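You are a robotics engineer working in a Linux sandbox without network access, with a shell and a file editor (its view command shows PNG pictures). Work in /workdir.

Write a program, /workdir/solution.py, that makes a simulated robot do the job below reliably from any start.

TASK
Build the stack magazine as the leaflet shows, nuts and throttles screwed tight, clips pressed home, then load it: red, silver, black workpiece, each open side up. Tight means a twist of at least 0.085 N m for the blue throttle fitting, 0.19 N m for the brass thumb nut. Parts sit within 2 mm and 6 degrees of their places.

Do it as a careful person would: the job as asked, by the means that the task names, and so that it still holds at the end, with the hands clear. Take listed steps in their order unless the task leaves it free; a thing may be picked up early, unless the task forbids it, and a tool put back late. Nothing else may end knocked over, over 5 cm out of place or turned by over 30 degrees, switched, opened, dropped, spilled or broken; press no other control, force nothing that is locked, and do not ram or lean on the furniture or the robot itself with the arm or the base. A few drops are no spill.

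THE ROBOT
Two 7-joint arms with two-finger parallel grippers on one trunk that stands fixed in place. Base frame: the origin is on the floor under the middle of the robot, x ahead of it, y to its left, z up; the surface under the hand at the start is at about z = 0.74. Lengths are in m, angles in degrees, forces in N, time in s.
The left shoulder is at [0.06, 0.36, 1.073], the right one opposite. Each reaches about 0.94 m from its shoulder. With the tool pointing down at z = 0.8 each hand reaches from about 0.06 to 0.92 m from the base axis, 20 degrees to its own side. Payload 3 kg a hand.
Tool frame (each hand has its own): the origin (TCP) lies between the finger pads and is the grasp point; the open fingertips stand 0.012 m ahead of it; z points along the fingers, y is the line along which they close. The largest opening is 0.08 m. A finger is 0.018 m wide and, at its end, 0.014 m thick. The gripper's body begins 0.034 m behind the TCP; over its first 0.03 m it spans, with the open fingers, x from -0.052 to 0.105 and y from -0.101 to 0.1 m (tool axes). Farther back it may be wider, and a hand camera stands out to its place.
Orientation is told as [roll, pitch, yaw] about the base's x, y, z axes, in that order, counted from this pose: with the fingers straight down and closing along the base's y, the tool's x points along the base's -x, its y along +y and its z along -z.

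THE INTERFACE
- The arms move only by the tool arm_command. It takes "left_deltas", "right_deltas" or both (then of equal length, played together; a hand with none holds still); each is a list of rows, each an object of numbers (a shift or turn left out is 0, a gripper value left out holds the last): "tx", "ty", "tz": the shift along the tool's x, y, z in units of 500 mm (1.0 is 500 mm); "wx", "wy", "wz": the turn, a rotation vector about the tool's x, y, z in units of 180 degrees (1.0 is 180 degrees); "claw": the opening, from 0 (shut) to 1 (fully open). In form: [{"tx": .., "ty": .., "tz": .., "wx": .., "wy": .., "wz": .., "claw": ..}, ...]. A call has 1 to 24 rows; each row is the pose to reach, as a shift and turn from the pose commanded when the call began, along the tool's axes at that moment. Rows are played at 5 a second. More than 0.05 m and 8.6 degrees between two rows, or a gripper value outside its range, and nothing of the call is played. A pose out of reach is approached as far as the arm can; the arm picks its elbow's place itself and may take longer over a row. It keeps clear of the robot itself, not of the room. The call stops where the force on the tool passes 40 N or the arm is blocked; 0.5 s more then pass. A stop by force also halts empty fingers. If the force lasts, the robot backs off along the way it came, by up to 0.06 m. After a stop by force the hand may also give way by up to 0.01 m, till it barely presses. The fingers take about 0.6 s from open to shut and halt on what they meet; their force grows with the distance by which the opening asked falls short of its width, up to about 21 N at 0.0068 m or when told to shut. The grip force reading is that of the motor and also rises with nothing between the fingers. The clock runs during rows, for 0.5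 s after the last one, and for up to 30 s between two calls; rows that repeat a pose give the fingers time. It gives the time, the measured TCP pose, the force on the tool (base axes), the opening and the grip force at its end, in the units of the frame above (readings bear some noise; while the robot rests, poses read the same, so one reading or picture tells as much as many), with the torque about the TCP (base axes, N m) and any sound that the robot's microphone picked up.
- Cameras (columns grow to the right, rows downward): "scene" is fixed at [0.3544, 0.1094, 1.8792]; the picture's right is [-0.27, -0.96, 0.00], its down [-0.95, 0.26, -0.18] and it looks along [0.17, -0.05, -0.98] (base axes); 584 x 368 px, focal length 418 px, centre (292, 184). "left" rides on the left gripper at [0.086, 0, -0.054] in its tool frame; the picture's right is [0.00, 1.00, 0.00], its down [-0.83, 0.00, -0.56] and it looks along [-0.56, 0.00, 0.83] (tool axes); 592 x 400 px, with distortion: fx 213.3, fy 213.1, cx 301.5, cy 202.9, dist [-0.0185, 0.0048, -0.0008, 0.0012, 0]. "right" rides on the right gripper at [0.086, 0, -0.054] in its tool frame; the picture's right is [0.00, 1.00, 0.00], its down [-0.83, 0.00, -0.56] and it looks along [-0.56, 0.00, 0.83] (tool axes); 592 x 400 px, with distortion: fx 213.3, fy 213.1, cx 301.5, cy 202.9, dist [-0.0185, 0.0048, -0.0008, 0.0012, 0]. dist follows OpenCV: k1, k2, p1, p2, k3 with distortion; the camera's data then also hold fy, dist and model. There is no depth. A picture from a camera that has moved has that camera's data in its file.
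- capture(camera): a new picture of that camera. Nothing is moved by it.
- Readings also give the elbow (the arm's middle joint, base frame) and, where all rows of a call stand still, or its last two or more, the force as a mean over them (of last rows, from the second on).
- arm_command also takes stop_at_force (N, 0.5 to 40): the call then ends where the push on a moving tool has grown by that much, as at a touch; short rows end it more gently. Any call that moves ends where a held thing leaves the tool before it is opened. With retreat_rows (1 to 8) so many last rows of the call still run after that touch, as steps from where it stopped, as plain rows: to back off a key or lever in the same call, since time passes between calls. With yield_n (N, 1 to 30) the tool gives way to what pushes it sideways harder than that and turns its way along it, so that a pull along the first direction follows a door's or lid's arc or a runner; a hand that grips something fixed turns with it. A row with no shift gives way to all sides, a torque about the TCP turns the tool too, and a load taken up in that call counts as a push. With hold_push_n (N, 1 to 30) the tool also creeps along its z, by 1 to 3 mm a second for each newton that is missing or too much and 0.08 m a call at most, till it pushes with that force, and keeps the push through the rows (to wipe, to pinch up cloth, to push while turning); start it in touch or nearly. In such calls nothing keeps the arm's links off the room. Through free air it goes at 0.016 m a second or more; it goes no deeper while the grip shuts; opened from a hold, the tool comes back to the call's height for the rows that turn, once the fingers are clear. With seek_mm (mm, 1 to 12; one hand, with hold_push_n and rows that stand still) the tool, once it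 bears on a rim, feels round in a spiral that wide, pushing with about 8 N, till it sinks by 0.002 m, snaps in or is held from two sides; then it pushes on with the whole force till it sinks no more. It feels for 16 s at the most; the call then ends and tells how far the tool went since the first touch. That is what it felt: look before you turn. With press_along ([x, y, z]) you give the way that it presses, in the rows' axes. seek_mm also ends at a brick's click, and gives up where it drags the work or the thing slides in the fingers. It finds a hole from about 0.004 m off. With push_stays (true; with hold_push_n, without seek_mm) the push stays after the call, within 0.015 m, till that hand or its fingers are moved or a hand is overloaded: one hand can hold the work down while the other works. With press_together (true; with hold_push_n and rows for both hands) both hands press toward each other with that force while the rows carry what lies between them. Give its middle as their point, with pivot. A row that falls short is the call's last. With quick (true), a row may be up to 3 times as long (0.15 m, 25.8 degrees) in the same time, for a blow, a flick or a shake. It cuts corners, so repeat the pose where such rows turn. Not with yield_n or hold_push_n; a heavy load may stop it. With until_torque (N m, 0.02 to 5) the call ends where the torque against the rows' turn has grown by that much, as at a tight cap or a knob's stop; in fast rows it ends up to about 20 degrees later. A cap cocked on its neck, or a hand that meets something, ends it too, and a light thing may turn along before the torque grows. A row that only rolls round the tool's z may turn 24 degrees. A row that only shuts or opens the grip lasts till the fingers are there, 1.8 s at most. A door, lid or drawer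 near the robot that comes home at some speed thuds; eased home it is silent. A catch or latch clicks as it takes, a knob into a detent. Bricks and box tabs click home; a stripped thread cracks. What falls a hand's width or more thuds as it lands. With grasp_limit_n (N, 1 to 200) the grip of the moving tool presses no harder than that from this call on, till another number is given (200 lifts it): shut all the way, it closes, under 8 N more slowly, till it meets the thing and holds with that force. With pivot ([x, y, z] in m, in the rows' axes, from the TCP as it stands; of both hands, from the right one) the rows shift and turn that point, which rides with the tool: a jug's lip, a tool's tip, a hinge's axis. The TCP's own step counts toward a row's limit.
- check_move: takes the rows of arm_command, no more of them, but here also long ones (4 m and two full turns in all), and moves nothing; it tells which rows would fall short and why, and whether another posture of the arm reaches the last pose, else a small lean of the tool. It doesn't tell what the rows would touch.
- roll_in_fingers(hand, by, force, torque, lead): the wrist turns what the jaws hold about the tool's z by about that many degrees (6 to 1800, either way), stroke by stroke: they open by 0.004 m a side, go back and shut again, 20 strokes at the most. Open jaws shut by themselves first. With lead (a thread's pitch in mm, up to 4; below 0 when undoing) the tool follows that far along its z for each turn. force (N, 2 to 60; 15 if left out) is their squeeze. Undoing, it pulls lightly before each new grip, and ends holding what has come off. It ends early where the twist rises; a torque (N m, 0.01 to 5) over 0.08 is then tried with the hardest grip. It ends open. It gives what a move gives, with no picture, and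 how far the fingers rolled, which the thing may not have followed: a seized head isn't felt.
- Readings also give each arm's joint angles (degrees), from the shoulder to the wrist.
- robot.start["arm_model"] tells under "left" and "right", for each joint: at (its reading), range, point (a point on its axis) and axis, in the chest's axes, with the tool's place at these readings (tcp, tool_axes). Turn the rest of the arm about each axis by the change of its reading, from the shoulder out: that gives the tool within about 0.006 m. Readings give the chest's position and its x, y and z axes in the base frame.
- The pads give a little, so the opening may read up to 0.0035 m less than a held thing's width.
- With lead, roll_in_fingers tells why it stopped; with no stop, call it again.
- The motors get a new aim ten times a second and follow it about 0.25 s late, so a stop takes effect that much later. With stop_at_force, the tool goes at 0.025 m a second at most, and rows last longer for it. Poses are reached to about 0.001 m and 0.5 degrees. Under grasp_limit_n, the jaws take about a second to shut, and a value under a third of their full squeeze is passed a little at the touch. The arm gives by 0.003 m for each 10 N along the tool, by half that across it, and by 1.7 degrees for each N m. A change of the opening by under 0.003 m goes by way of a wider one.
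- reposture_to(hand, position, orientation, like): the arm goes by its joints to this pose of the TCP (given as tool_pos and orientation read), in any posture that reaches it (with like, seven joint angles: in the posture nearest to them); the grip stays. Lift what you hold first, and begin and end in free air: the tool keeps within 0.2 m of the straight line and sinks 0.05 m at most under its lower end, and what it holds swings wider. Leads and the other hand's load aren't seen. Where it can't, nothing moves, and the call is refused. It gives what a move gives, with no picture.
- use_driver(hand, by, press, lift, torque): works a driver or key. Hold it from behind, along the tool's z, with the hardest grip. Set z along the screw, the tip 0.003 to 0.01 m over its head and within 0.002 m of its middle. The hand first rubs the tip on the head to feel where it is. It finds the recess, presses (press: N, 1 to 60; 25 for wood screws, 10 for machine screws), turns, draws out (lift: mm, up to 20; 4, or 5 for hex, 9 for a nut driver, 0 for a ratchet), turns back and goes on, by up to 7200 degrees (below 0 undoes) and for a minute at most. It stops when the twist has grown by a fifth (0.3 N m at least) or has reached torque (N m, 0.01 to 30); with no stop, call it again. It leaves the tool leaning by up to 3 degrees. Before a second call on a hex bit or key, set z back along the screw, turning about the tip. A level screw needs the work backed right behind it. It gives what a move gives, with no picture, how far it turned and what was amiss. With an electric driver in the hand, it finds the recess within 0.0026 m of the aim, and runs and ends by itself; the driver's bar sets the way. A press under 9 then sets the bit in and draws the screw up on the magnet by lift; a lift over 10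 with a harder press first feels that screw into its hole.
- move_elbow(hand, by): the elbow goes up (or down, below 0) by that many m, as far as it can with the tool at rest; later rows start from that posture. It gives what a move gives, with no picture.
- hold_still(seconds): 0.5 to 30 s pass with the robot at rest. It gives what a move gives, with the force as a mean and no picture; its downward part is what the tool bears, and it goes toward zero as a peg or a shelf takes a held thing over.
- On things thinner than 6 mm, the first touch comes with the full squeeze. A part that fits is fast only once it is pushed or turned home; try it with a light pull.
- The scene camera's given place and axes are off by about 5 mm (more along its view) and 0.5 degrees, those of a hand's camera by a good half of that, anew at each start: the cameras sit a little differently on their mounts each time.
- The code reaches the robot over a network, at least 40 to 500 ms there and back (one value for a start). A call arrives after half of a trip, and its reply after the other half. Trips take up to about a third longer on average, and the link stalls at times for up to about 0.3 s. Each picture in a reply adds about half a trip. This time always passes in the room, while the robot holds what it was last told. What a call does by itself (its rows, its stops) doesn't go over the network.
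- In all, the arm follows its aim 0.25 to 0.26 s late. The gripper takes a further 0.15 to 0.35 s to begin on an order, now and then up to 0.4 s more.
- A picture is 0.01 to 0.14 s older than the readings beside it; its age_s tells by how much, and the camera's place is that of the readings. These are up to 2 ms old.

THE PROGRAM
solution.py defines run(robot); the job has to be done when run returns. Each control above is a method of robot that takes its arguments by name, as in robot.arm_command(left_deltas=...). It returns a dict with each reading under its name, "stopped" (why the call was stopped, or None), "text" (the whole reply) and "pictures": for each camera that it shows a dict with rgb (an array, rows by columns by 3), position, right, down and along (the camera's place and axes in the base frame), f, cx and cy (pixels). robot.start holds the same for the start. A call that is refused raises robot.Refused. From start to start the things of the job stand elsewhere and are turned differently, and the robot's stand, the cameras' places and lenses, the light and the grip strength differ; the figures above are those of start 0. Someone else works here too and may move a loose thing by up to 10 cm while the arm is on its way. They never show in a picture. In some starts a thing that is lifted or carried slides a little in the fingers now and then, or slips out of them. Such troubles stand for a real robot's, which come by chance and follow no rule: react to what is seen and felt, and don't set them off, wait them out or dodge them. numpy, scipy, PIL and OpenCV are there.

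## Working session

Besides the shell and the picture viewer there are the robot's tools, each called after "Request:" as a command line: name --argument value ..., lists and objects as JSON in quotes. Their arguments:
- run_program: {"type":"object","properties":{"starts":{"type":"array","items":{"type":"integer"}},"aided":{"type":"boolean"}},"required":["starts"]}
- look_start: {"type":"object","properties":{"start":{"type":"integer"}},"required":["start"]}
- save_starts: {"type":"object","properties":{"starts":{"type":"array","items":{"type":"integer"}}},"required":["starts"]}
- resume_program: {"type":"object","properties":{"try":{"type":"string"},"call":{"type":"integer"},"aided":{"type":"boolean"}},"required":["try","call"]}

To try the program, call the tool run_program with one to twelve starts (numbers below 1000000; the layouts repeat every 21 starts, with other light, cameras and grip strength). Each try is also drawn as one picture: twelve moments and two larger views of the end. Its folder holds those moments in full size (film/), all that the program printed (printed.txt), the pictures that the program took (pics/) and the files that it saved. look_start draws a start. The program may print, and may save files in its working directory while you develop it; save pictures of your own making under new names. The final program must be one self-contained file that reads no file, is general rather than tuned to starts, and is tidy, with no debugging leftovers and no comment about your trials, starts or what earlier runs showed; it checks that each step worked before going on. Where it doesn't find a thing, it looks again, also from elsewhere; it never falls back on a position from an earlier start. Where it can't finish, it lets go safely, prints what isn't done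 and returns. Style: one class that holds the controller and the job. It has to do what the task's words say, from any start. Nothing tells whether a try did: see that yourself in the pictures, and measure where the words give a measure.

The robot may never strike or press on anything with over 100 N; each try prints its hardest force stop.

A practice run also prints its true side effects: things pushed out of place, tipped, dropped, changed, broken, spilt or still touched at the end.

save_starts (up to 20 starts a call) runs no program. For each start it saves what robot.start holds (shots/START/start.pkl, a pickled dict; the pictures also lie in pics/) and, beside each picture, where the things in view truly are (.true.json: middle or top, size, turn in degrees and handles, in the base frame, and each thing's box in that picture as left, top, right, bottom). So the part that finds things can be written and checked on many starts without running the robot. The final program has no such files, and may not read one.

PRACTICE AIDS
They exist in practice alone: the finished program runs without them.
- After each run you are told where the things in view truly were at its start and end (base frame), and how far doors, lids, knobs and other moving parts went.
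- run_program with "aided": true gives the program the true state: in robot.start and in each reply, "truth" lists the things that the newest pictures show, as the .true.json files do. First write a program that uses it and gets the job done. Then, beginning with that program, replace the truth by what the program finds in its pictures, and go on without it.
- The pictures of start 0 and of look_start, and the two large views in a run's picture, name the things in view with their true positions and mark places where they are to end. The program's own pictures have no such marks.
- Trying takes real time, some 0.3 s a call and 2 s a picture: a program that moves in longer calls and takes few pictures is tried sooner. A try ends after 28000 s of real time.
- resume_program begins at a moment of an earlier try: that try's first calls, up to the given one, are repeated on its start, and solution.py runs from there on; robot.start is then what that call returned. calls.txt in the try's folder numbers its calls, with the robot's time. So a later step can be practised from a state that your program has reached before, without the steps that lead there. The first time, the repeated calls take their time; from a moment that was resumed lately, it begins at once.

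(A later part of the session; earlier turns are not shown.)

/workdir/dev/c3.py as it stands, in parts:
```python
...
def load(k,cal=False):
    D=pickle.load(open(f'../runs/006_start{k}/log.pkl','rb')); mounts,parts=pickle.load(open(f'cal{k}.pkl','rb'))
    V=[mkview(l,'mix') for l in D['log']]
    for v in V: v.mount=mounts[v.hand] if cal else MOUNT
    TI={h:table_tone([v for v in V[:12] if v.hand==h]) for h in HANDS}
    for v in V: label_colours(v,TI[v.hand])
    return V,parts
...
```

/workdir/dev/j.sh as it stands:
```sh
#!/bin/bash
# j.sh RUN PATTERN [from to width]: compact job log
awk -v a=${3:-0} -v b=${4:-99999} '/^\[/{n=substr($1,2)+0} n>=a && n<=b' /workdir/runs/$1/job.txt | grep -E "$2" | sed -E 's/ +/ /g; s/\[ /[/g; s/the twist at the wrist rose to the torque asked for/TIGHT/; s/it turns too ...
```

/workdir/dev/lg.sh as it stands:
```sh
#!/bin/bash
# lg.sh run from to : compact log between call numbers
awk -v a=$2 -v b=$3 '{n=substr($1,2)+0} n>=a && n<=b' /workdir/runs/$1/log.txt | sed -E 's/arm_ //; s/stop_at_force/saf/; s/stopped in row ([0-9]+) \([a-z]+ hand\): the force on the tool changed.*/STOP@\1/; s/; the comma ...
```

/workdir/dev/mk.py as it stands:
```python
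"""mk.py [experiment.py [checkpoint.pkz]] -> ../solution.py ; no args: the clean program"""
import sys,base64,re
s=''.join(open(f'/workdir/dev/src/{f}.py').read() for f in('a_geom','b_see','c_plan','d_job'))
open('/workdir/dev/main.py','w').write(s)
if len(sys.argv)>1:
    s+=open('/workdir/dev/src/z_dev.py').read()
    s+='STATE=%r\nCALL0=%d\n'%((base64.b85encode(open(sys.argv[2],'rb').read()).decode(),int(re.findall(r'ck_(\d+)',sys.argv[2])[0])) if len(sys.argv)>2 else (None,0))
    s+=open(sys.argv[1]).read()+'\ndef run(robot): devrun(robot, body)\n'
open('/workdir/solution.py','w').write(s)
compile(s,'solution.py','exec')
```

Request:
run_program --starts '[125,129,131,132]' --aided true

```text
start 125: the program ran to its end; ended at 1351 s after 424 calls; force stops 0; side effects: sf tube is still touched; picture: runs/040_start125/film.png
truly, at the start (base frame, m): feeder base plate middle [0.76, 0.074, 0.771], turned -98.0 degrees; gold guide rail middle [0.831, 0.325, 0.753], turned 15.0 degrees; gold guide rail middle [0.804, 0.423, 0.753], turned -166.0 degrees; white pusher middle [0.673, 0.301, 0.751], turned 8.0 degrees; orange link pin middle [0.582, 0.203, 0.756], turned 85.0 degrees; red end stop middle [0.505, 0.369, 0.756], turned 178.0 degrees; blue tube bridge middle [0.903, -0.303, 0.75], turned 102.0 degrees; clear magazine tube middle [0.759, -0.176, 0.775], turned -68.0 degrees; red workpiece middle [0.596, -0.186, 0.752], turned 56.0 degrees; silver workpiece middle [0.535, -0.119, 0.752], turned -96.0 degrees; black workpiece middle [0.671, -0.302, 0.752], turned 41.0 degrees; push cylinder middle [0.564, 0.367, 0.751], turned -72.0 degrees; blue throttle fitting middle [0.558, 0.252, 0.757], turned -15.0 degrees; blue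 throttle fitting middle [0.654, 0.17, 0.757], turned 63.0 degrees; black reed switch middle [0.582, 0.03, 0.772], turned -85.0 degrees; black reed switch middle [0.586, -0.015, 0.772], turned -85.0 degrees
truly, at the end (base frame, m): feeder base plate middle [0.758, 0.073, 0.771], turned -98.0 degrees; gold guide rail middle [0.717, -0.001, 0.767], turned -98.0 degrees; gold guide rail middle [0.776, -0.01, 0.767], turned -99.0 degrees; white pusher middle [0.758, 0.063, 0.765], turned -98.0 degrees; orange link pin middle [0.763, 0.101, 0.774], turned 91.0 degrees; red end stop middle [0.734, -0.089, 0.77], turned 82.0 degrees; blue tube bridge middle [0.746, -0.006, 0.791], turned 82.0 degrees; clear magazine tube middle [0.747, -0.005, 0.856], turned -61.0 degrees; red workpiece middle [0.596, -0.186, 0.752], turned 56.0 degrees; silver workpiece middle [0.535, -0.119, 0.752], turned -96.0 degrees; black workpiece middle [0.671, -0.302, 0.752], turned 41.0 degrees; push cylinder middle [0.772, 0.165, 0.771], turned -98.0 degrees; blue throttle fitting middle [0.781, 0.226, 0.793], turned -2.0 degrees; blue throttle fitting middle [0.768, 0.139, 0.793], turned 35.0 degrees; black reed switch middle [0.772, 0.162, 0.779], turned -98.0 degrees; black reed switch middle [0.777, 0.202, 0.779], turned 83.0 degrees
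.t > DEV.cap: raise SystemError('time cap')
                        ^^^^^^^^^^^^^^^^^^^^^^^^^^^^^
SystemError: time cap

start 129: the program ran to its end; ended at 1351 s after 426 calls; force stops 0; side effects: sf tube is still touched; picture: runs/040_start129/film.png
truly, at the start (base frame, m): feeder base plate middle [0.788, -0.019, 0.771], turned -83.0 degrees; gold guide rail middle [0.671, 0.371, 0.753], turned -2.0 degrees; gold guide rail middle [0.89, 0.321, 0.753], turned -2.0 degrees; white pusher middle [0.631, 0.245, 0.751], turned -72.0 degrees; orange link pin middle [0.681, -0.019, 0.756], turned 48.0 degrees; red end stop middle [0.669, 0.137, 0.756], turned -139.0 degrees; blue tube bridge middle [0.778, -0.316, 0.75], turned 11.0 degrees; clear magazine tube middle [0.657, -0.243, 0.775], turned -51.0 degrees; red workpiece middle [0.933, -0.393, 0.752], turned 115.0 degrees; silver workpiece middle [0.655, -0.359, 0.752], turned 72.0 degrees; black workpiece middle [0.573, -0.299, 0.752], turned -56.0 degrees; push cylinder middle [0.526, 0.094, 0.751], turned -83.0 degrees; blue throttle fitting middle [0.682, 0.041, 0.757], turned 132.0 degrees; blue throttle fitting middle [0.688, 0.08, 0.757], turned -83.0 degrees; black reed switch middle [0.595, -0.067, 0.772], turned -90.0 degrees; black reed switch middle [0.595, -0.113, 0.772], turned -90.0 degrees
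truly, at the end (base frame, m): feeder base plate middle [0.766, -0.022, 0.771], turned -89.0 degrees; gold guide rail middle [0.739, -0.102, 0.767], turned -89.0 degrees; gold guide rail middle [0.798, -0.101, 0.767], turned -89.0 degrees; white pusher middle [0.766, -0.031, 0.765], turned -88.0 degrees; orange link pin middle [0.765, 0.007, 0.774], turned 33.0 degrees; red end stop middle [0.77, -0.186, 0.77], turned 92.0 degrees; blue tube bridge middle [0.768, -0.102, 0.791], turned 91.0 degrees; clear magazine tube middle [0.767, -0.102, 0.824], turned -50.0 degrees; red workpiece middle [0.933, -0.393, 0.752], turned 115.0 degrees; silver workpiece middle [0.655, -0.359, 0.752], turned 72.0 degrees; black workpiece middle [0.573, -0.299, 0.752], turned -56.0 degrees; push cylinder middle [0.764, 0.071, 0.771], turned -89.0 degrees; blue throttle fitting middle [0.762, 0.132, 0.793], turned 117.0 degrees; blue throttle fitting middle [0.765, 0.044, 0.793], turned -171.0 degrees; black reed switch middle [0.764, 0.068, 0.779], turned -89.0 degrees; black reed switch middle [0.763, 0.108, 0.779], turned -89.0 degrees
.t > DEV.cap: raise SystemError('time cap')
                        ^^^^^^^^^^^^^^^^^^^^^^^^^^^^^
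SystemError: time cap

start 131: the program ran to its end; ended at 1350 s after 443 calls; force stops 0; side effects: none; picture: runs/040_start131/film.png
truly, at the start (base frame, m): feeder base plate middle [0.707, 0.034, 0.771], turned -89.0 degrees; gold guide rail middle [0.693, 0.405, 0.753], turned 2.0 degrees; gold guide rail middle [0.923, 0.315, 0.753], turned 163.0 degrees; white pusher middle [0.55, 0.335, 0.751], turned 106.0 degrees; orange link pin middle [0.591, 0.153, 0.756], turned 127.0 degrees; red end stop middle [0.703, 0.314, 0.756], turned -3.0 degrees; blue tube bridge middle [0.762, -0.216, 0.75], turned -92.0 degrees; clear magazine tube middle [0.698, -0.317, 0.775], turned -78.0 degrees; red workpiece middle [0.585, -0.153, 0.752], turned -158.0 degrees; silver workpiece middle [0.799, -0.324, 0.752], turned 81.0 degrees; black workpiece middle [0.546, -0.224, 0.752], turned 81.0 degrees; push cylinder middle [0.618, 0.276, 0.751], turned -97.0 degrees; blue throttle fitting middle [0.58, 0.047, 0.757], turned 111.0 degrees; blue throttle fitting middle [0.802, 0.312, 0.757], turned 72.0 degrees; black reed switch middle [0.527, 0.005, 0.772], turned -90.0 degrees; black reed switch middle [0.527, -0.041, 0.772], turned -90.0 degrees
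truly, at the end (base frame, m): feeder base plate middle [0.705, 0.033, 0.771], turned -89.0 degrees; gold guide rail middle [0.676, -0.047, 0.767], turned -89.0 degrees; gold guide rail middle [0.735, -0.046, 0.767], turned 90.0 degrees; white pusher middle [0.705, 0.023, 0.765], turned -89.0 degrees; orange link pin middle [0.704, 0.061, 0.774], turned 78.0 degrees; red end stop middle [0.707, -0.131, 0.77], turned 91.0 degrees; blue tube bridge middle [0.706, -0.046, 0.791], turned -89.0 degrees; clear magazine tube middle [0.706, -0.046, 0.824], turned -47.0 degrees; red workpiece middle [0.706, -0.047, 0.766], turned -143.0 degrees; silver workpiece middle [0.706, -0.047, 0.791], turned 111.0 degrees; black workpiece middle [0.546, -0.224, 0.752], turned 81.0 degrees; push cylinder middle [0.704, 0.126, 0.771], turned -89.0 degrees; blue throttle fitting middle [0.704, 0.099, 0.793], turned 38.0 degrees; blue throttle fitting middle [0.703, 0.187, 0.793], turned 61.0 degrees; black reed switch middle [0.704, 0.123, 0.779], turned -88.0 degrees; black reed switch middle [0.703, 0.163, 0.779], turned -90.0 degrees
.t > DEV.cap: raise SystemError('time cap')
                        ^^^^^^^^^^^^^^^^^^^^^^^^^^^^^
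SystemError: time cap

start 132: the program ran to its end; ended at 1352 s after 415 calls; force stops 0; side effects: sf silver is still touched; picture: runs/040_start132/film.png
truly, at the start (base frame, m): feeder base plate middle [0.742, -0.023, 0.771], turned -83.0 degrees; gold guide rail middle [0.656, 0.233, 0.753], turned -157.0 degrees; gold guide rail middle [0.812, 0.311, 0.753], turned 95.0 degrees; white pusher middle [0.913, 0.308, 0.751], turned -115.0 degrees; red end stop middle [0.593, 0.146, 0.756], turned 75.0 degrees; blue tube bridge middle [0.829, -0.305, 0.75], turned -49.0 degrees; clear magazine tube middle [0.489, -0.2, 0.775], turned -144.0 degrees; red workpiece middle [0.565, -0.191, 0.752], turned 108.0 degrees; silver workpiece middle [0.697, -0.268, 0.752], turned -35.0 degrees; black workpiece middle [0.644, -0.34, 0.752], turned 169.0 degrees; push cylinder middle [0.61, 0.337, 0.751], turned 177.0 degrees; blue throttle fitting middle [0.627, -0.065, 0.757], turned -64.0 degrees; blue throttle fitting middle [0.624, -0.219, 0.757], turned 107.0 degrees; black reed switch middle [0.533, -0.062, 0.772], turned -88.0 degrees; black reed switch middle [0.535, -0.108, 0.772], turned -88.0 degrees; green light sensor middle [0.504, 0.212, 0.752], turned -38.0 degrees
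truly, at the end (base frame, m): feeder base plate middle [0.737, -0.023, 0.771], turned -83.0 degrees; gold guide rail middle [0.776, -0.099, 0.767], turned -83.0 degrees; gold guide rail middle [0.717, -0.105, 0.767], turned 97.0 degrees; white pusher middle [0.738, -0.033, 0.765], turned -83.0 degrees; orange link pin middle [0.733, 0.004, 0.774], turned 87.0 degrees; red end stop middle [0.756, -0.187, 0.77], turned -83.0 degrees; blue tube bridge middle [0.746, -0.102, 0.791], turned -83.0 degrees; clear magazine tube middle [0.746, -0.101, 0.824], turned -138.0 degrees; red workpiece middle [0.746, -0.103, 0.766], turned 115.0 degrees; silver workpiece middle [0.697, -0.268, 0.753], turned -35.0 degrees; black workpiece middle [0.644, -0.34, 0.752], turned 169.0 degrees; push cylinder middle [0.726, 0.069, 0.771], turned -84.0 degrees; blue throttle fitting middle [0.719, 0.13, 0.793], turned -73.0 degrees; blue throttle fitting middle [0.729, 0.043, 0.793], turned 118.0 degrees; black reed switch middle [0.722, 0.106, 0.779], turned -84.0 degrees; black reed switch middle [0.726, 0.066, 0.779], turned -89.0 degrees
.t > DEV.cap: raise SystemError('time cap')
                        ^^^^^^^^^^^^^^^^^^^^^^^^^^^^^
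SystemError: time cap
```

```bash
cd /workdir/dev; export OMP_NUM_THREADS=1 OPENBLAS_NUM_THREADS=1; python mk.py; for s in 125 129 131 132; do echo "-- $s"; awk '/== /{name=$4} /!|seek|pop|drawn|->/{print name,$0}' ../runs/040_start$s/job.txt | grep -v CRASH | sed -E 's/ +/ /g' | cut -c1-150 | head -32; done
```

```text
-- 125
rail [35] !not picked gap 79.7
rail [55] !not picked gap 79.8
rail [63] !stop stopped in row 24 (left hand): the held thing left the tool; the commanded pose is now the measured one 
rail [63] !! call the rail slipped in the fingers
rail [69] !located rail [817.1 96.4 760.6] 116 tilt 100 ['[817.1 96.4 760.6] 116 tilt 100 m0.56 s0.69 c0.99', '[822.8 99.8 745.9] 111 tilt 42 m0.38 s0
rail [69] plan rail [817.1 96.4 760.6] 116 tilt 100 l lean 26 x 25 cost 58 -> [793.3 348.3 748. ] 150 tilt 90
rail [83] plan rail [793.2 348.6 748. ] 150 tilt 90 l lean 26 x -0 cost 22 -> [648.3 86.8 814.5] 150 tilt 90
rail [98] plan rail [649.4 86.3 814.5] 150 tilt 90 l lean 0 x -62 cost 47 -> [640. 113.5 814.5] -90 tilt 90
rail [106] !stop stopped in row 7 (left hand): the held thing left the tool; the commanded pose is now the measured one 
rail [106] !! call the rail slipped in the fingers
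rail [112] !located rail [650. 83.4 813.5] -13 tilt 89 ['[650. 83.4 813.5] -13 tilt 89 m0.75 s0.36 c0.91', '[717.4 2.8 786.5] -98 tilt 129 m0.30 s0.48
rail [112] plan rail [650. 83.4 813.5] -13 tilt 89 l lean 1 x -62 cost 47 -> [640. 113.5 814.5] -90 tilt 90
rail [114] !not picked gap 79.5
rail [114] plan rail [674.3 69.2 814.3] 148 tilt 90 r lean 56 x -4 cost 23 -> [520. 40. 740.] -90
rail [144] seek [[0.0006, 0.0005, 0.0]] it sank and bears again, or is held from two sides; the comm 
cylinder [204] seek [[-0.0006, -0.0006, -0.0036]] it sank and bears again, or is held from two sides; the comm snap
-- 129
 [45] !located plate [770.6 -21.8 740. ] -88 ['[770.6 -21.8 740. ] -88 m0.87 s0.49 c0.97', '[947.8 -5.9 740. ] -84 m0.61 s0.16 c0.58', '[964. 177.2 74
rail [61] seek [[-0.0016, 0.0005, 0.0001]] it sank and bears again, or is held from two sides; the comm 
rail [62] seek [[-0.001, 0.0004, -0.0002]] it sank and bears again, or is held from two sides; the comm 
rail [67] plan rail [888.9 321.3 740. ] -2 l lean 20 x 0 cost 24 -> [580. 160. 740.] 150
rail [97] seek [[-0.0016, -0.0006, -0.0001]] it sank and bears again, or is held from two sides; the comm 
pusher [119] plan pusher [629.9 245.2 740. ] -72 l lean 0 x -17 cost 23 -> [580. 180. 740.] -90
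cylinder [173] seek [[-0.0003, -0.0009, -0.0036]] it sank and bears again, or is held from two sides; the comm snap
pin [262] seek [[0.002, -0.0012, 0.0002]] it sank and bears again, or is held from two sides; the comm 
pin [263] seek [[-0.0026, 0.0017, -0.0001]] it sank and bears again, or is held from two sides; the comm 
sensor [267] plan sensor [528.6 275.2 740. ] -70 l lean 0 x 0 cost 14 -> [600. 140. 740.] -90
-- 131
pusher [86] plan pusher [549.2 335.4 740. ] 106 l lean 0 x -17 cost 20 -> [520. 240. 740.] 30
pusher [108] !stop stopped in row 3 (left hand): the held thing left the tool; the commanded pose is now the measured one 
pusher [108] !! call the pusher slipped in the fingers
pusher [114] !located pusher [519.2 241.5 740. ] 30 ['[519.2 241.5 740. ] 30 m1.02 s0.75 c0.90', '[519.2 241.4 761.5] 164 tilt 180 m0.94 s0.70 c0.97',
pusher [129] seek [[0.0016, 0.0011, -0.0259]] it sank and bears again, or is held from two sides; the comm 
cylinder [144] !! call the cylinder slipped in the fingers
cylinder [150] !located cylinder [618.1 293.6 740. ] -107 ['[618.1 293.6 740. ] -107 m1.09 s0.63 c0.84', '[618. 293.7 762.1] -117 tilt 179 m0.94 s0.59
pin [236] seek [[-0.0015, 0.0002, -0.0072]] it sank and bears again, or is held from two sides; the comm 
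sensor [240] plan sensor [794.1 129.7 740. ] 106 l lean 10 x -2 cost 27 -> [500. 240. 740.] -120
-- 132
rail [47] seek [[-0.003, 0.0003, -0.0004]] 
stop [80] !stop stopped in row 8 (right hand): the held thing left the tool; the commanded pose is now the measured one 
stop [80] !! call the stop slipped in the fingers
stop [88] !located stop [588.7 137.7 740. ] 52 ['[588.7 137.7 740. ] 52 m0.95 s0.73 c0.85', '[588.7 137.6 764.3] -26 tilt 180 m0.61 s0.80 c1.00', '[58
pusher [107] plan pusher [912.6 306.1 740. ] -116 l lean 30 x 11 cost 35 -> [580. 160. 740.] 180
pin [236] seek [[-0.0008, -0.0001, -0.0073]] it sank and bears again, or is held from two sides; the comm 
```

```bash
cd /workdir/dev; export OMP_NUM_THREADS=1 OPENBLAS_NUM_THREADS=1; grep -E "plan (pin|throttle).*(->|tilt)" ../runs/0[23]*/job.txt | sed -E 's/ +/ /g; s#../runs/##; s#/job.txt##' | cut -c1-140 | head -30; ./j.sh 040_start129 '.' 248 267 140; ./lg.sh 040_start129 258 266 190 | grep -v '##'; python - <<'E'
import pickle,numpy as np
D=pickle.load(open('/workdir/runs/040_start129/dev.pkl','rb'))
for k in('orange link pin','white pusher','push cylinder','feeder base plate'):
    print(k,[h[1:] for h in D['truth'][k] if h[0] in(256,259,263,267)])
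E
```

```text
020_start29:[235] plan throttle [568.6 137.4 750.3] 26 tilt 95 l lean 5 x -10 slant 0 cost 66 -> [584.8 131.3 748. ] 30 tilt 90
020_start29:[249] plan throttle [584.2 131.5 750.9] 60 tilt 90 l lean 26 x -8 slant 0 cost 13 
020_start29:[277] plan throttle [589.7 141.6 775.2] -163 tilt 176 l lean 32 x 4 slant 0 cost 44 -> [544.8 111.3 757. ] -150 tilt 90
020_start29:[305] plan throttle [473.9 -50.8 774.7] -117 tilt 175 r lean 16 x 0 slant 0 cost 70 -> [520. -20. 775.] 0 tilt 180
020_start29:[333] plan throttle [580.3 -67.3 788.7] -151 tilt 138 r lean 38 x 0 slant 0 cost 76 -> [520. -20. 775.] 0 tilt 180
020_start29:[361] plan throttle [581.5 136. 749.5] 33 tilt 94 l lean 4 x -7 slant 0 cost 65 -> [615.2 131.3 748. ] 150 tilt 90
020_start29:[377] plan throttle [615.1 131.2 748. ] 150 tilt 90 l lean 34 x -8 slant 0 cost 13 
020_start29:[385] plan throttle [479. -60.7 774.5] 56 tilt 176 r lean 12 x 0 slant 0 cost 69 -> [520. -20. 775.] 0 tilt 180
020_start29:[413] plan throttle [582.9 -67.9 794.2] -139 tilt 146 r lean 42 x 4 slant 0 cost 49 -> [520. -2.5 757. ] 90 tilt 90
020_start29:[449] plan throttle [ 525.2 -242.8 791.7] 84 tilt 146 r lean 7 x 4 slant 0 cost 42 -> [ 502.5 -200. 757. ] 180 tilt 90
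020_start29:[477] plan throttle [612. 127.6 748.6] 151 tilt 90 l lean 26 x -8 slant 0 cost 13 
021_start50:[257] plan pin [664.5 36. 747.2] -83 tilt 91 r lean 1 x -10 slant 0 cost 78 -> [586.6 132.3 746.8] 30 tilt 90
021_start50:[272] plan pin [585.7 131.8 749.3] 60 tilt 90 l lean 26 x -9 slant 0 cost 58 -> [540. 120. 740.] 180
021_start50:[297] plan pin [553. 140.6 772.6] -148 tilt 177 r lean 36 x 4 slant 0 cost 55 -> [504.5 120. 757. ] 180 tilt 90
021_start50:[313] plan pin [504. 121.1 746.8] 180 tilt 90 l lean 34 x -10 slant 0 cost 57 -> [520. 100. 740.] 180
021_start50:[318] plan pin [520.1 122.7 750.4] 179 tilt 93 l lean 29 x -9 slant 0 cost 55 -> [520. 120. 740.] 180
021_start50:[340] plan pin [532.7 172.3 746.6] -109 tilt 87 r lean 31 x -10 slant 0 cost 54 -> [520. 120. 740.] 180
021_start50:[366] plan pin [583.8 90.9 746.3] 158 tilt 87 l lean 31 x -10 slant 0 cost 54 -> [520. 80. 740.] 180
021_start60:[197] plan throttle [458.5 193.1 749.8] -85 tilt 93 r lean 29 x -8 slant 0 cost 13 
021_start60:[290] plan pin [718.4 -46.8 767.4] -0 tilt 13 r lean 13 x 0 slant 0 cost 10 
026_start70:[201] plan throttle [ 336.4 -253.7 749.6] -159 tilt 90 r lean 30 x -10 cost 74 -> [417.5 200. 748. ] 180 tilt 90
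026_start70:[216] plan throttle [418.3 200.2 748. ] 180 tilt 90 r lean 26 x -8 cost 13 
026_start72:[172] plan throttle [495.9 140.4 748.4] -102 tilt 88 r lean 32 x -8 cost 12 
[248] plate plate s0.63 c0.94 d [-0.4 -0.2 0. 0. -0. 0.1]
[248] inspect throttle s0.71 c0.78 d [-0.2 0.2 -0.7 0.2 0.2 -0. ]
[248] == 7 pin t=678
[248] plan pin [680.3 -19.2 740. ] 0 l lean 10 x 0 cost 10
[250] see pin s0.66 c0.73 d [0.1 0.2 -0. -0. -0. 0. ]
[255] picked gap 12.7
[257] held pin s0.47 c0.77 #4 d [4.5 0. 0.7 0. -0.2 0. ]
[257] plate plate s0.60 c0.94 d [-0.1 -0. 0. 0. -0. -0. ]
[257] base cylinder s0.52 c0.99 d [0.1 0. 0. -0. -0. -0. ]
[262] seek [[.002, -.0012, .0002]] sank
[263] seek [[-.0026, .0017, -.0001]] sank
[263] release off [-0.2 0.2 1.9]
[267] plate plate s0.62 c0.95 d [0.1 -0.3 0. 0. -0. -0. ]
[267] inspect pin s0.71 c0.92 d [0. -0.3 -1. 0.3 0. -0. ]
[267] == 8 sensor t=714
[267] plan sensor [528.6 275.2 740. ] -70 l lean 0 x 0 cost 14 -> [600. 140. 740.] -90
[258] 694s l 3 saf: 8 at [764.9 7.3 816.3] [-0.4 -9.9 -43.1] F [0.3,0.5,-0.6] M [-0.03,-0.01,-0.01] gap 12.7 27.4 | q 
[259] 696s l 4 saf: 8 at [765.8 7.9 808.4] [-0.5 -10.4 -42.6] F [-0.4,-0.8,0.3] M [0.01,0.01,-0.02] gap 12.7 27.1 | q 
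[260] 698s l 9 saf: 5 at [765.8 7.4 791.4] [-0.4 -10.1 -43. ] F [0.8,-0.2,0.1] M [0.0,-0.02,0.04] gap 12.7 27.6 STOP@9
[261] 700s l 3 hold_push_n: 10 at [765.8 7.4 791.3] [-0.3 -10.3 -43. ] F [-3.0,0.7,11.5] M [0.05,0.03,0.02] gap 12.7 27.1 | q 
[262] 704s l 3 hold_push_n: 10,seek_mm: 3 at [768. 6.3 791.3] [-0.4 -9.9 -42.9] F [-0.8,0.1,1.6] M [0.05,0.02,-0.02] gap 12.7 27.0 went [0.002,-0.0012,0.0002] stopped in row 3 (left hand): i
[263] 710s l 3 hold_push_n: 10,seek_mm: 3 at [765.2 7.8 791.2] [-0.3 -10.8 -43. ] F [-0.1,-0.3,0.4] M [-0.04,0.04,-0.02] gap 12.8 27.1 went [-0.0026,0.0017,-0.0001] stopped in row 3 (left ha
[264] 711s l 1 gap: 21.7 at [765.1 7.7 791. ] [-0.3 -10.8 -43. ] F [-0.1,0.0,0.4] M [-0.04,0.06,-0.02] gap 21.6 0.1 | q 
[265] 713s l 4 at [764.9 8. 820.8] [-0.3 -10.8 -43. ] F [0.7,0.6,-1.5] M [-0.03,0.01,-0.01] gap 21.6 0.1 | q 
[266] 714s l 3 gap: 80.0 at [764.4 7.8 850.9] [-0.3 -10.9 -43. ] F [0.3,-0.2,0.5] M [0.02,0.01,0.05] gap 79.7 0.0 | q 
orange link pin [([0.767, 0.006, 0.81], 34.0, 0), ([0.766, 0.008, 0.791], 34.0, 0), ([0.766, 0.007, 0.774], 34.0, 4), ([0.766, 0.007, 0.774], 34.0, 0)]
white pusher [([0.768, -0.031, 0.765], -88.0, 0), ([0.768, -0.031, 0.765], -88.0, 0), ([0.768, -0.031, 0.765], -88.0, 0), ([0.768, -0.031, 0.765], -88.0, 0)]
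push cylinder [([0.765, 0.071, 0.771], -88.0, 0), ([0.765, 0.071, 0.771], -88.0, 0), ([0.765, 0.071, 0.771], -88.0, 0), ([0.765, 0.071, 0.771], -88.0, 0)]
feeder base plate [([0.768, -0.021, 0.771], -88.0, 0), ([0.768, -0.021, 0.771], -88.0, 0), ([0.768, -0.021, 0.771], -88.0, 0), ([0.768, -0.021, 0.771], -88.0, 0)]
```

```bash
cd /workdir/dev; sed -n '322,350p' ../runs/039_start125/calls.txt | awk '{printf "%s:%s:%s ", $1,$2,substr($4,1,4)}'; echo; python - <<'E'
import json,glob,numpy as np
from scipy.spatial.transform import Rotation as R
M=np.array([[0,-0.827,-0.562],[1,0,0],[0,-0.562,0.827]])
for run,ns in(('125',(346,353,359,365,723)),('131',(289,296,304)),('129',(405,424,432))):
  for n in ns:
    d=json.load(open(glob.glob(f'/workdir/runs/039_start{run}/pics/{n}_*.json')[0]))
    C=np.array([d['right'],d['down'],d['along']]).T; T=C@np.linalg.inv(M); p=np.array(d['position'])-T@[0.086,0,-0.0537]
    print(run,n,np.round(p*1e3),'z',np.round(T[:,2],2),'x',np.round(T[:,0],2),'lean',round(np.degrees(np.arccos(-T[2,2]))))
E
grep -nE "^== |== 7|== 9" ../runs/040_start131/job.txt | head; grep -E "== (7|9|10)" ../runs/040_start125/job.txt
```

```text
322:803.8:arm_ 323:805.4:arm_ 324:807.6:arm_ 325:807.6:capt 326:810.0:arm_ 327:811.4:arm_ 328:812.5:arm_ 329:813.3:arm_ 330:814.7:arm_ 331:817.1:arm_ 332:817.2:capt 333:819.4:arm_ 334:820.5:arm_ 335:821.3:arm_ 336:822.9:arm_ 337:825.1:arm_ 338:825.2:capt 339:827.4:arm_ 340:828.5:arm_ 341:829.7:arm_ 342:830.4:arm_ 343:832.0:arm_ 344:834.2:arm_ 345:834.3:capt 346:836.5:arm_ 347:837.7:arm_ 348:838.8:arm_ 349:839.6:arm_ 350:841.1:arm_ 
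125 346 [560. 260. 814.] z [-0.03  0.   -1.  ] x [-1.    0.    0.03] lean 1
125 353 [520. 260. 780.] z [-0.16  0.08 -0.98] x [-0.85  0.49  0.18] lean 10
125 359 [511. 266. 816.] z [ 0.48 -0.28 -0.83] x [-0.72  0.42 -0.56] lean 34
125 365 [512. 264. 817.] z [ 0.46 -0.28 -0.84] x [-0.73  0.42 -0.54] lean 33
125 723 [514. 265. 817.] z [ 0.45 -0.28 -0.84] x [-0.74  0.42 -0.53] lean 32
131 289 [587. 146. 817.] z [ 0.38 -0.23 -0.9 ] x [-0.78  0.45 -0.44] lean 26
131 296 [547. 227. 793.] z [-0.64 -0.63 -0.44] x [-0.31 -0.32  0.9 ] lean 64
96:[221] == 7 pin t=622
122:[274] == 9 reed t=713
[261] == 7 pin t=694
[295] == 9 reed t=754
[314] == 10 reed t=792<stdin>:8: RuntimeWarning: invalid value encountered in arccos
Traceback (most recent call last):
  File "<stdin>", line 8, in <module>
ValueError: cannot convert float NaN to integer
```

```bash
cd /workdir/dev; wc -l src/*.py; cat src/a_geom.py
```

```text
   252 src/a_geom.py
   303 src/b_see.py
   481 src/c_plan.py
   825 src/d_job.py
   132 src/z_dev.py
  1993 total
"""Builds the stack magazine of the leaflet and loads it, guided by the two hand cameras and by touch."""
import re
from contextlib import suppress
from functools import cache
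from itertools import product
from types import SimpleNamespace as Record

import cv2
import numpy as np
from numpy.linalg import inv, norm
from scipy.optimize import linprog
from scipy.spatial.transform import Rotation

MM = 1e-3
AXES = np.eye(3)
UP = AXES[2]
HANDS = ("left", "right")
TABLE = 0.74
DOWN = np.diag([-1.0, 1.0, -1.0, 1.0])


# ---------------------------------------------------------------- poses (4 x 4, in m and degrees)

def pose(point=(0, 0, 0), rotation=AXES):
    result = np.eye(4)
    result[:3, :3], result[:3, 3] = rotation, point
    return result


def shift(x=0.0, y=0.0, z=0.0):
    return pose((x, y, z))


def turn(axis, degrees):
    return pose(rotation=Rotation.from_euler(axis, degrees, degrees=True).as_matrix())


def twist(step):
    return pose(step[:3], Rotation.from_rotvec(step[3:]).as_matrix())


def untwist(frame):
    return np.r_[frame[:3, 3], Rotation.from_matrix(frame[:3, :3]).as_rotvec()]


def apply(frame, points):
    return points @ frame[:3, :3].T + frame[:3, 3]


def heading(frame):
    return np.degrees(np.arctan2(frame[1, 0] - frame[0, 1], frame[0, 0] + frame[1, 1]))


def angle(frame):
    return np.degrees(norm(untwist(frame)[3:]))


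def distance(first, second):
    """How far apart two frames lie, seen from above."""
    return norm((first - second)[:2, 3])


def wrap(degrees, period=360):
    return (degrees + period / 2) % period - period / 2


MOUNT = pose((0.086, 0, -0.0537), Rotation.from_matrix([[0, -0.827, -0.562], [1, 0, 0], [0, -0.562, 0.827]]).as_matrix())


# ---------------------------------------------------------------- shapes (given in mm)

def solid(form, low, high, colour, axis=2, sharp=1.0):
    low, high = np.array(low) * MM, np.array(high) * MM
    return Record(form=form, low=np.minimum(low, high), high=np.maximum(low, high), colour=colour, axis=axis,
                  sharp=sharp)


def box(x0, x1, y0, y1, z0, z1, colour=None, sharp=1.0):
    return solid("box", (x0, y0, z0), (x1, y1, z1), colour, sharp=sharp)


def rod(x, y, radius, z0, z1, colour, sharp=1.0):
    return solid("rod", (x - radius, y - radius, z0), (x + radius, y + radius, z1), colour, sharp=sharp)


def bar(x0, x1, z, radius, colour, sharp=1.0):
    return solid("rod", (x0, -radius, z - radius), (x1, radius, z + radius), colour, 0, sharp)


def ring(x, y, z, radius, colour=None, sharp=1.0):
    """The rim of a hole or of a spot on a level face."""
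    return solid("ring", (x - radius, y - radius, z), (x + radius, y + radius, z), colour, sharp=sharp)


def moved(shape, frame):
    """The shape shifted by a frame that is turned by whole half turns at most."""
    corners = [apply(frame, np.array([s.low, s.high])) for s in shape]
    return [Record(**{**vars(s), "low": ends.min(0), "high": ends.max(0)}) for s, ends in zip(shape, corners)]


def outline(shape, eye, step):
    """Points on the edges that face the eye, with their tangents and their worth for a fit."""
    found = []

    def line(a, b, worth):
        length = norm(b - a)
        count, inset = int(length / step + 1.37), min(0.0012 / length, 0.3)
        along = inset + (np.arange(count) + 0.5) / count * (1 - 2 * inset)
        found.append((a + along[:, None] * (b - a), np.tile((b - a) / length, (count, 1)), np.full(count, worth)))

    for s in shape:
        middle, half = (s.low + s.high) / 2, (s.high - s.low) / 2
        if s.form == "box":
            for k, a, b in product(range(3), (-1, 1), (-1, 1)):
                i, j = (k + 1) % 3, (k + 2) % 3
                edge = middle + AXES[i] * half * a + AXES[j] * half * b
                sight = (eye - edge) / norm(eye - edge)
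                facing = sight[i] * a, sight[j] * b
                if max(facing) > 0.06:
                    line(edge - AXES[k] * half, edge + AXES[k] * half, s.sharp * (0.4 if min(facing) > 0 else 1))
            continue
        k, i, j = s.axis, (s.axis + 1) % 3, (s.axis + 2) % 3
        phase = np.linspace(0, 2 * np.pi, max(int(2 * np.pi * half[i] / step), 12), endpoint=False)
        spokes = np.outer(np.cos(phase), AXES[i]) + np.outer(np.sin(phase), AXES[j])
        for end in (1,) if s.form == "ring" else (-1, 1):
            rim = middle + AXES[k] * half * end + half[i] * spokes
            cap, side = (eye - rim)[:, k] * end > 0, np.sum((eye - rim) * spokes, 1) > 0
            worth = cap if s.form == "ring" else np.where(cap & side, 0.4, cap | side)
            found.append((rim, np.cross(AXES[k], spokes), worth * s.sharp))
        across = (eye - middle) * (1 - AXES[k])
        if s.form == "rod" and norm(across) > 1.3 * half[i]:
            near, across = half[i] / norm(across), across / norm(across)
            for side in (-1, 1):
                edge = middle + half[i] * (near * across + side * np.sqrt(1 - near ** 2) * np.cross(AXES[k], across))
                line(edge - AXES[k] * half, edge + AXES[k] * half, s.sharp)
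    points, tangents, worth = (np.concatenate(column) for column in zip(*found))
    return points[worth > 0], tangents[worth > 0], worth[worth > 0]


def trace(shape, origin, rays):
    """How many lengths of each ray lie before the shape (inf if it misses), and which solid it meets."""
    rays = np.where(np.abs(rays) < 1e-12, 1e-12, rays)
    depth, which = np.full(len(rays), np.inf), np.full(len(rays), -1)
    for index, s in enumerate(shape):
        if s.form == "ring" and not s.colour:
            continue
        skin = np.array([1e-4, 1e-4, -1e-4 if s.form == "ring" else 1e-4])
        a, b = (s.low + skin - origin) / rays, (s.high - skin - origin) / rays
        enter, leave = np.minimum(a, b).max(1), np.maximum(a, b).min(1)
        if s.form != "box":
            plane = [(s.axis + 1) % 3, (s.axis + 2) % 3]
            offset, slope = (origin - (s.low + s.high) / 2)[..., plane], rays[:, plane]
            radius = (s.high - s.low)[plane[0]] / 2 - 1e-4
            square, mixed = np.sum(slope * slope, 1), np.sum(slope * offset, 1)
            spread = mixed ** 2 - square * (np.sum(offset * offset, -1) - radius ** 2)
            root = np.sqrt(np.maximum(spread, 0))
            enter = np.maximum(enter, (-mixed - root) / square)
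            leave = np.where(spread > 0, np.minimum(leave, (-mixed + root) / square), -1)
        hit = (leave > enter) & (leave > 0) & (enter <= depth)
        depth[hit], which[hit] = enter[hit], index
    return depth, which


def hidden(shape, eye, points):
    rays = points - eye
    return trace(shape, eye, rays)[0] < 1 - 0.0006 / norm(rays, axis=1)


def gripper(gap):
    """The fingers at this opening and the body behind them, in the tool frame."""
    shape = [box(-36, 33, -101, 101, -90, -35.5)]
    for side in (-1, 1):
        for inner, outer, half, z0, z1 in ((-2.5, 15.5, 10.5, -12, 13), (2, 22, 11.5, -25, -12), (4, 28, 12.5, -40, -25)):
            shape.append(box(-half, half, side * (gap * 500 + inner), side * (gap * 500 + outer), z0, z1))
    return shape


def plate_shape():
    shape = [box(-180, 180, -48, 48, 3.5, 13.2, "grey"), box(-168.3, -165.8, -8.7, 8.7, 13.2, 26.5, "black")]
    for u in (-154, -66):
        shape.append(box(u - 8.7, u + 8.7, -11.8, 11.8, 13.2, 20.2, "black"))
        shape += [box(u - 8.7, u + 8.7, side * 11.8, side * 14.7, 13.2, 30, "black") for side in (-1, 1)]
    for side in (-1, 1):
        shape += [rod(80 + side * 38, side * 29.5, 2.7, 13.2, 60.5, "grey", 0.5),
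                  rod(80 - side * 38, side * 29.5, 2.7, 13.2, 22, "grey", 0.5),
                  rod(165, side * 18, 2.1, 13.2, 20.7, "grey", 0.5)]
    return shape


SHAPES = {
    "plate": plate_shape(),
    "holder": [box(-190, 60, -24, 24, 0, 13.8, "teal"), bar(-47, 47, 25, 9, "grey")],
    "rail": [box(-74.5, 74.5, -8, 8, 0, 27, "gold"), ring(-38, 0, 27, 3.4), ring(38, 0, 27, 3.4)],
    "stop": [box(-8.8, 8.8, -27.6, 27.6, 0, 24, "red"), rod(0, -7, 1.8, 24, 30.5, "grey"), rod(0, 7, 1.8, 24, 30.5, "grey")],
    "pusher": [box(-25.7, 48, -20.3, 20.3, 0, 21.5, "grey"), box(-48, -25.7, -20.3, 20.3, 0, 13.2, "grey"),
               ring(-38, 0, 13.2, 3.4, "black")],
    "cylinder": [box(-55, -33, -11, 11, 0, 22, "grey"), box(33, 55, -11, 11, 0, 22, "grey"), bar(-33, 33, 11, 9, "grey"),
                 bar(55, 74, 11, 2.8, "grey", 0.5), box(74, 90, -7, 7, 8, 14.4, "grey"), ring(82, 0, 14.4, 3.5),
                 ring(-44, 0, 22, 4.9), ring(44, 0, 22, 4.9)],
    "throttle": [rod(0, 0, 4.5, 0, 6, "grey", 0.5), rod(0, 0, 8, 6, 20, "grey", 0.5), rod(0, 0, 7.5, 20, 32.2, "black"),
                 rod(0, 0, 6.4, 32.2, 35, "blue"), ring(0, 0, 35, 2.2)],
    "pin": [rod(0, 0, 6.9, 17.5, 31.5, "orange"), rod(0, 0, 2.6, 0, 17.5, "grey", 0.5)],
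    "sensor": [box(-7.7, 7.7, -12.6, 12.6, 0, 24.3, "green"), bar(-10.7, -7.7, 14.5, 5.7, "black", 0.5),
               bar(-11, -10.5, 14.5, 4.6, "any", 0),
               *(box(x, x + 2.7, -half, half, 24, 24.5, "grey", 0) for x, half in ((-3.7, 1.5), (-1, 2.8), (1.7, 4.1)))],
    "reed": [box(-5.6, 5.6, -11.6, 11.6, 13.3, 22.4, "black"), box(-5.6, 5.6, 9, 11.9, 0, 13.3, "black", 0.5),
             box(-5.6, 5.6, -11.9, -9, 0, 13.3, "black", 0.5), ring(0, 0, 22.9, 1.9, "brass")],
    "bridge": [box(-51, 51, -39, 39, 0, 7.7, "navy"), rod(0, 0, 29, 7.7, 20, "navy"), ring(0, 0, 20, 25.5, "any"),
               ring(38, 29.5, 7.7, 3.6), ring(-38, -29.5, 7.7, 3.6)],
    "nut": [rod(0, 0, 12.1, 9, 21, "brass"), rod(0, 0, 7.6, 0, 9, "brass"), ring(0, 0, 21, 3.2)],
    "tube": [rod(0, 0, 25, 0, 70, "clear"), ring(0, 0, 70, 21.9)],
    **{f"{name} workpiece": [rod(0, 0, 19.55, 0, 25, colour), ring(0, 0, 25, 16.9), ring(0, 0, 25, 12)]
       for name, colour in (("red", "red"), ("silver", "grey"), ("black", "black"))},
}
# Patches (middle, half length, half width) on top and bottom faces that hold a white arrow or a dark hole.
MARKS = {"sensor": [(0, 0, 24.3, 3, 8, True), (0, -7, 0, 3.3, 3.3, False), (0, 7, 0, 3.3, 3.3, False)],
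         "cylinder": [(-44, 0, 22, 7.5, 7.5, False), (44, 0, 22, 7.5, 7.5, False)]}


# ---------------------------------------------------------------- pictures

def project(view, points):
    """Pixels of points given in the camera's frame."""
    depth = np.maximum(points[..., 2], 1e-4)
    x, y = np.clip(points[..., 0] / depth, -3, 3), np.clip(points[..., 1] / depth, -3, 3)
    k1, k2, p1, p2, k3 = view.dist
    r2 = x * x + y * y
    gain = 1 + r2 * (k1 + r2 * (k2 + r2 * k3))
    return np.stack([view.fx * (x * gain + 2 * p1 * x * y + p2 * (r2 + 2 * x * x)) + view.cx,
                     view.fy * (y * gain + p1 * (r2 + 2 * y * y) + 2 * p2 * x * y) + view.cy], -1)


def sample(image, pixels, smooth=cv2.INTER_LINEAR):
    pixels = pixels.astype(np.float32)
    return cv2.remap(image, pixels[..., 0], pixels[..., 1], smooth, borderMode=cv2.BORDER_REPLICATE)


def find_edges(view, pixels, normals, reach):
    """The offset along each normal of the best colour edge near it, and that edge's contrast."""
    steps = np.arange(-reach - 1.5, reach + 1.51, 0.5)
    lines = pixels[:, None] + steps[None, :, None] * normals[:, None]
    along = (normals[:, ::-1] * [1, -1])[:, None]
    profile = sum(sample(view.image, lines + k * along, cv2.INTER_CUBIC) for k in (-1, 0, 1)) / 3
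    slope, steps = (profile[:, 3:] - profile[:, :-3]) / 1.5, (steps[4:-1] + steps[1:-4]) / 2
    light = slope.mean(2)
    contrast = np.sqrt(light ** 2 + 3 * ((slope - light[..., None]) ** 2).sum(2))
    contrast /= profile.mean((1, 2))[:, None] + 0.5 * view.level
    before, here, after = contrast[:, :-2], contrast[:, 1:-1], contrast[:, 2:]
    offsets = steps + 0.25 * (before - after) / np.minimum(before - 2 * here + after, -1e-9)
    merit = np.where((here >= before) & (here > after), here * np.exp(-0.5 * (steps / (0.6 * reach)) ** 2), 0)
    best = np.arange(len(merit)), merit.argmax(1)
    return np.where(merit[best] > 0, offsets[best], 0), np.where(merit[best] > 0, here[best], 0)
```

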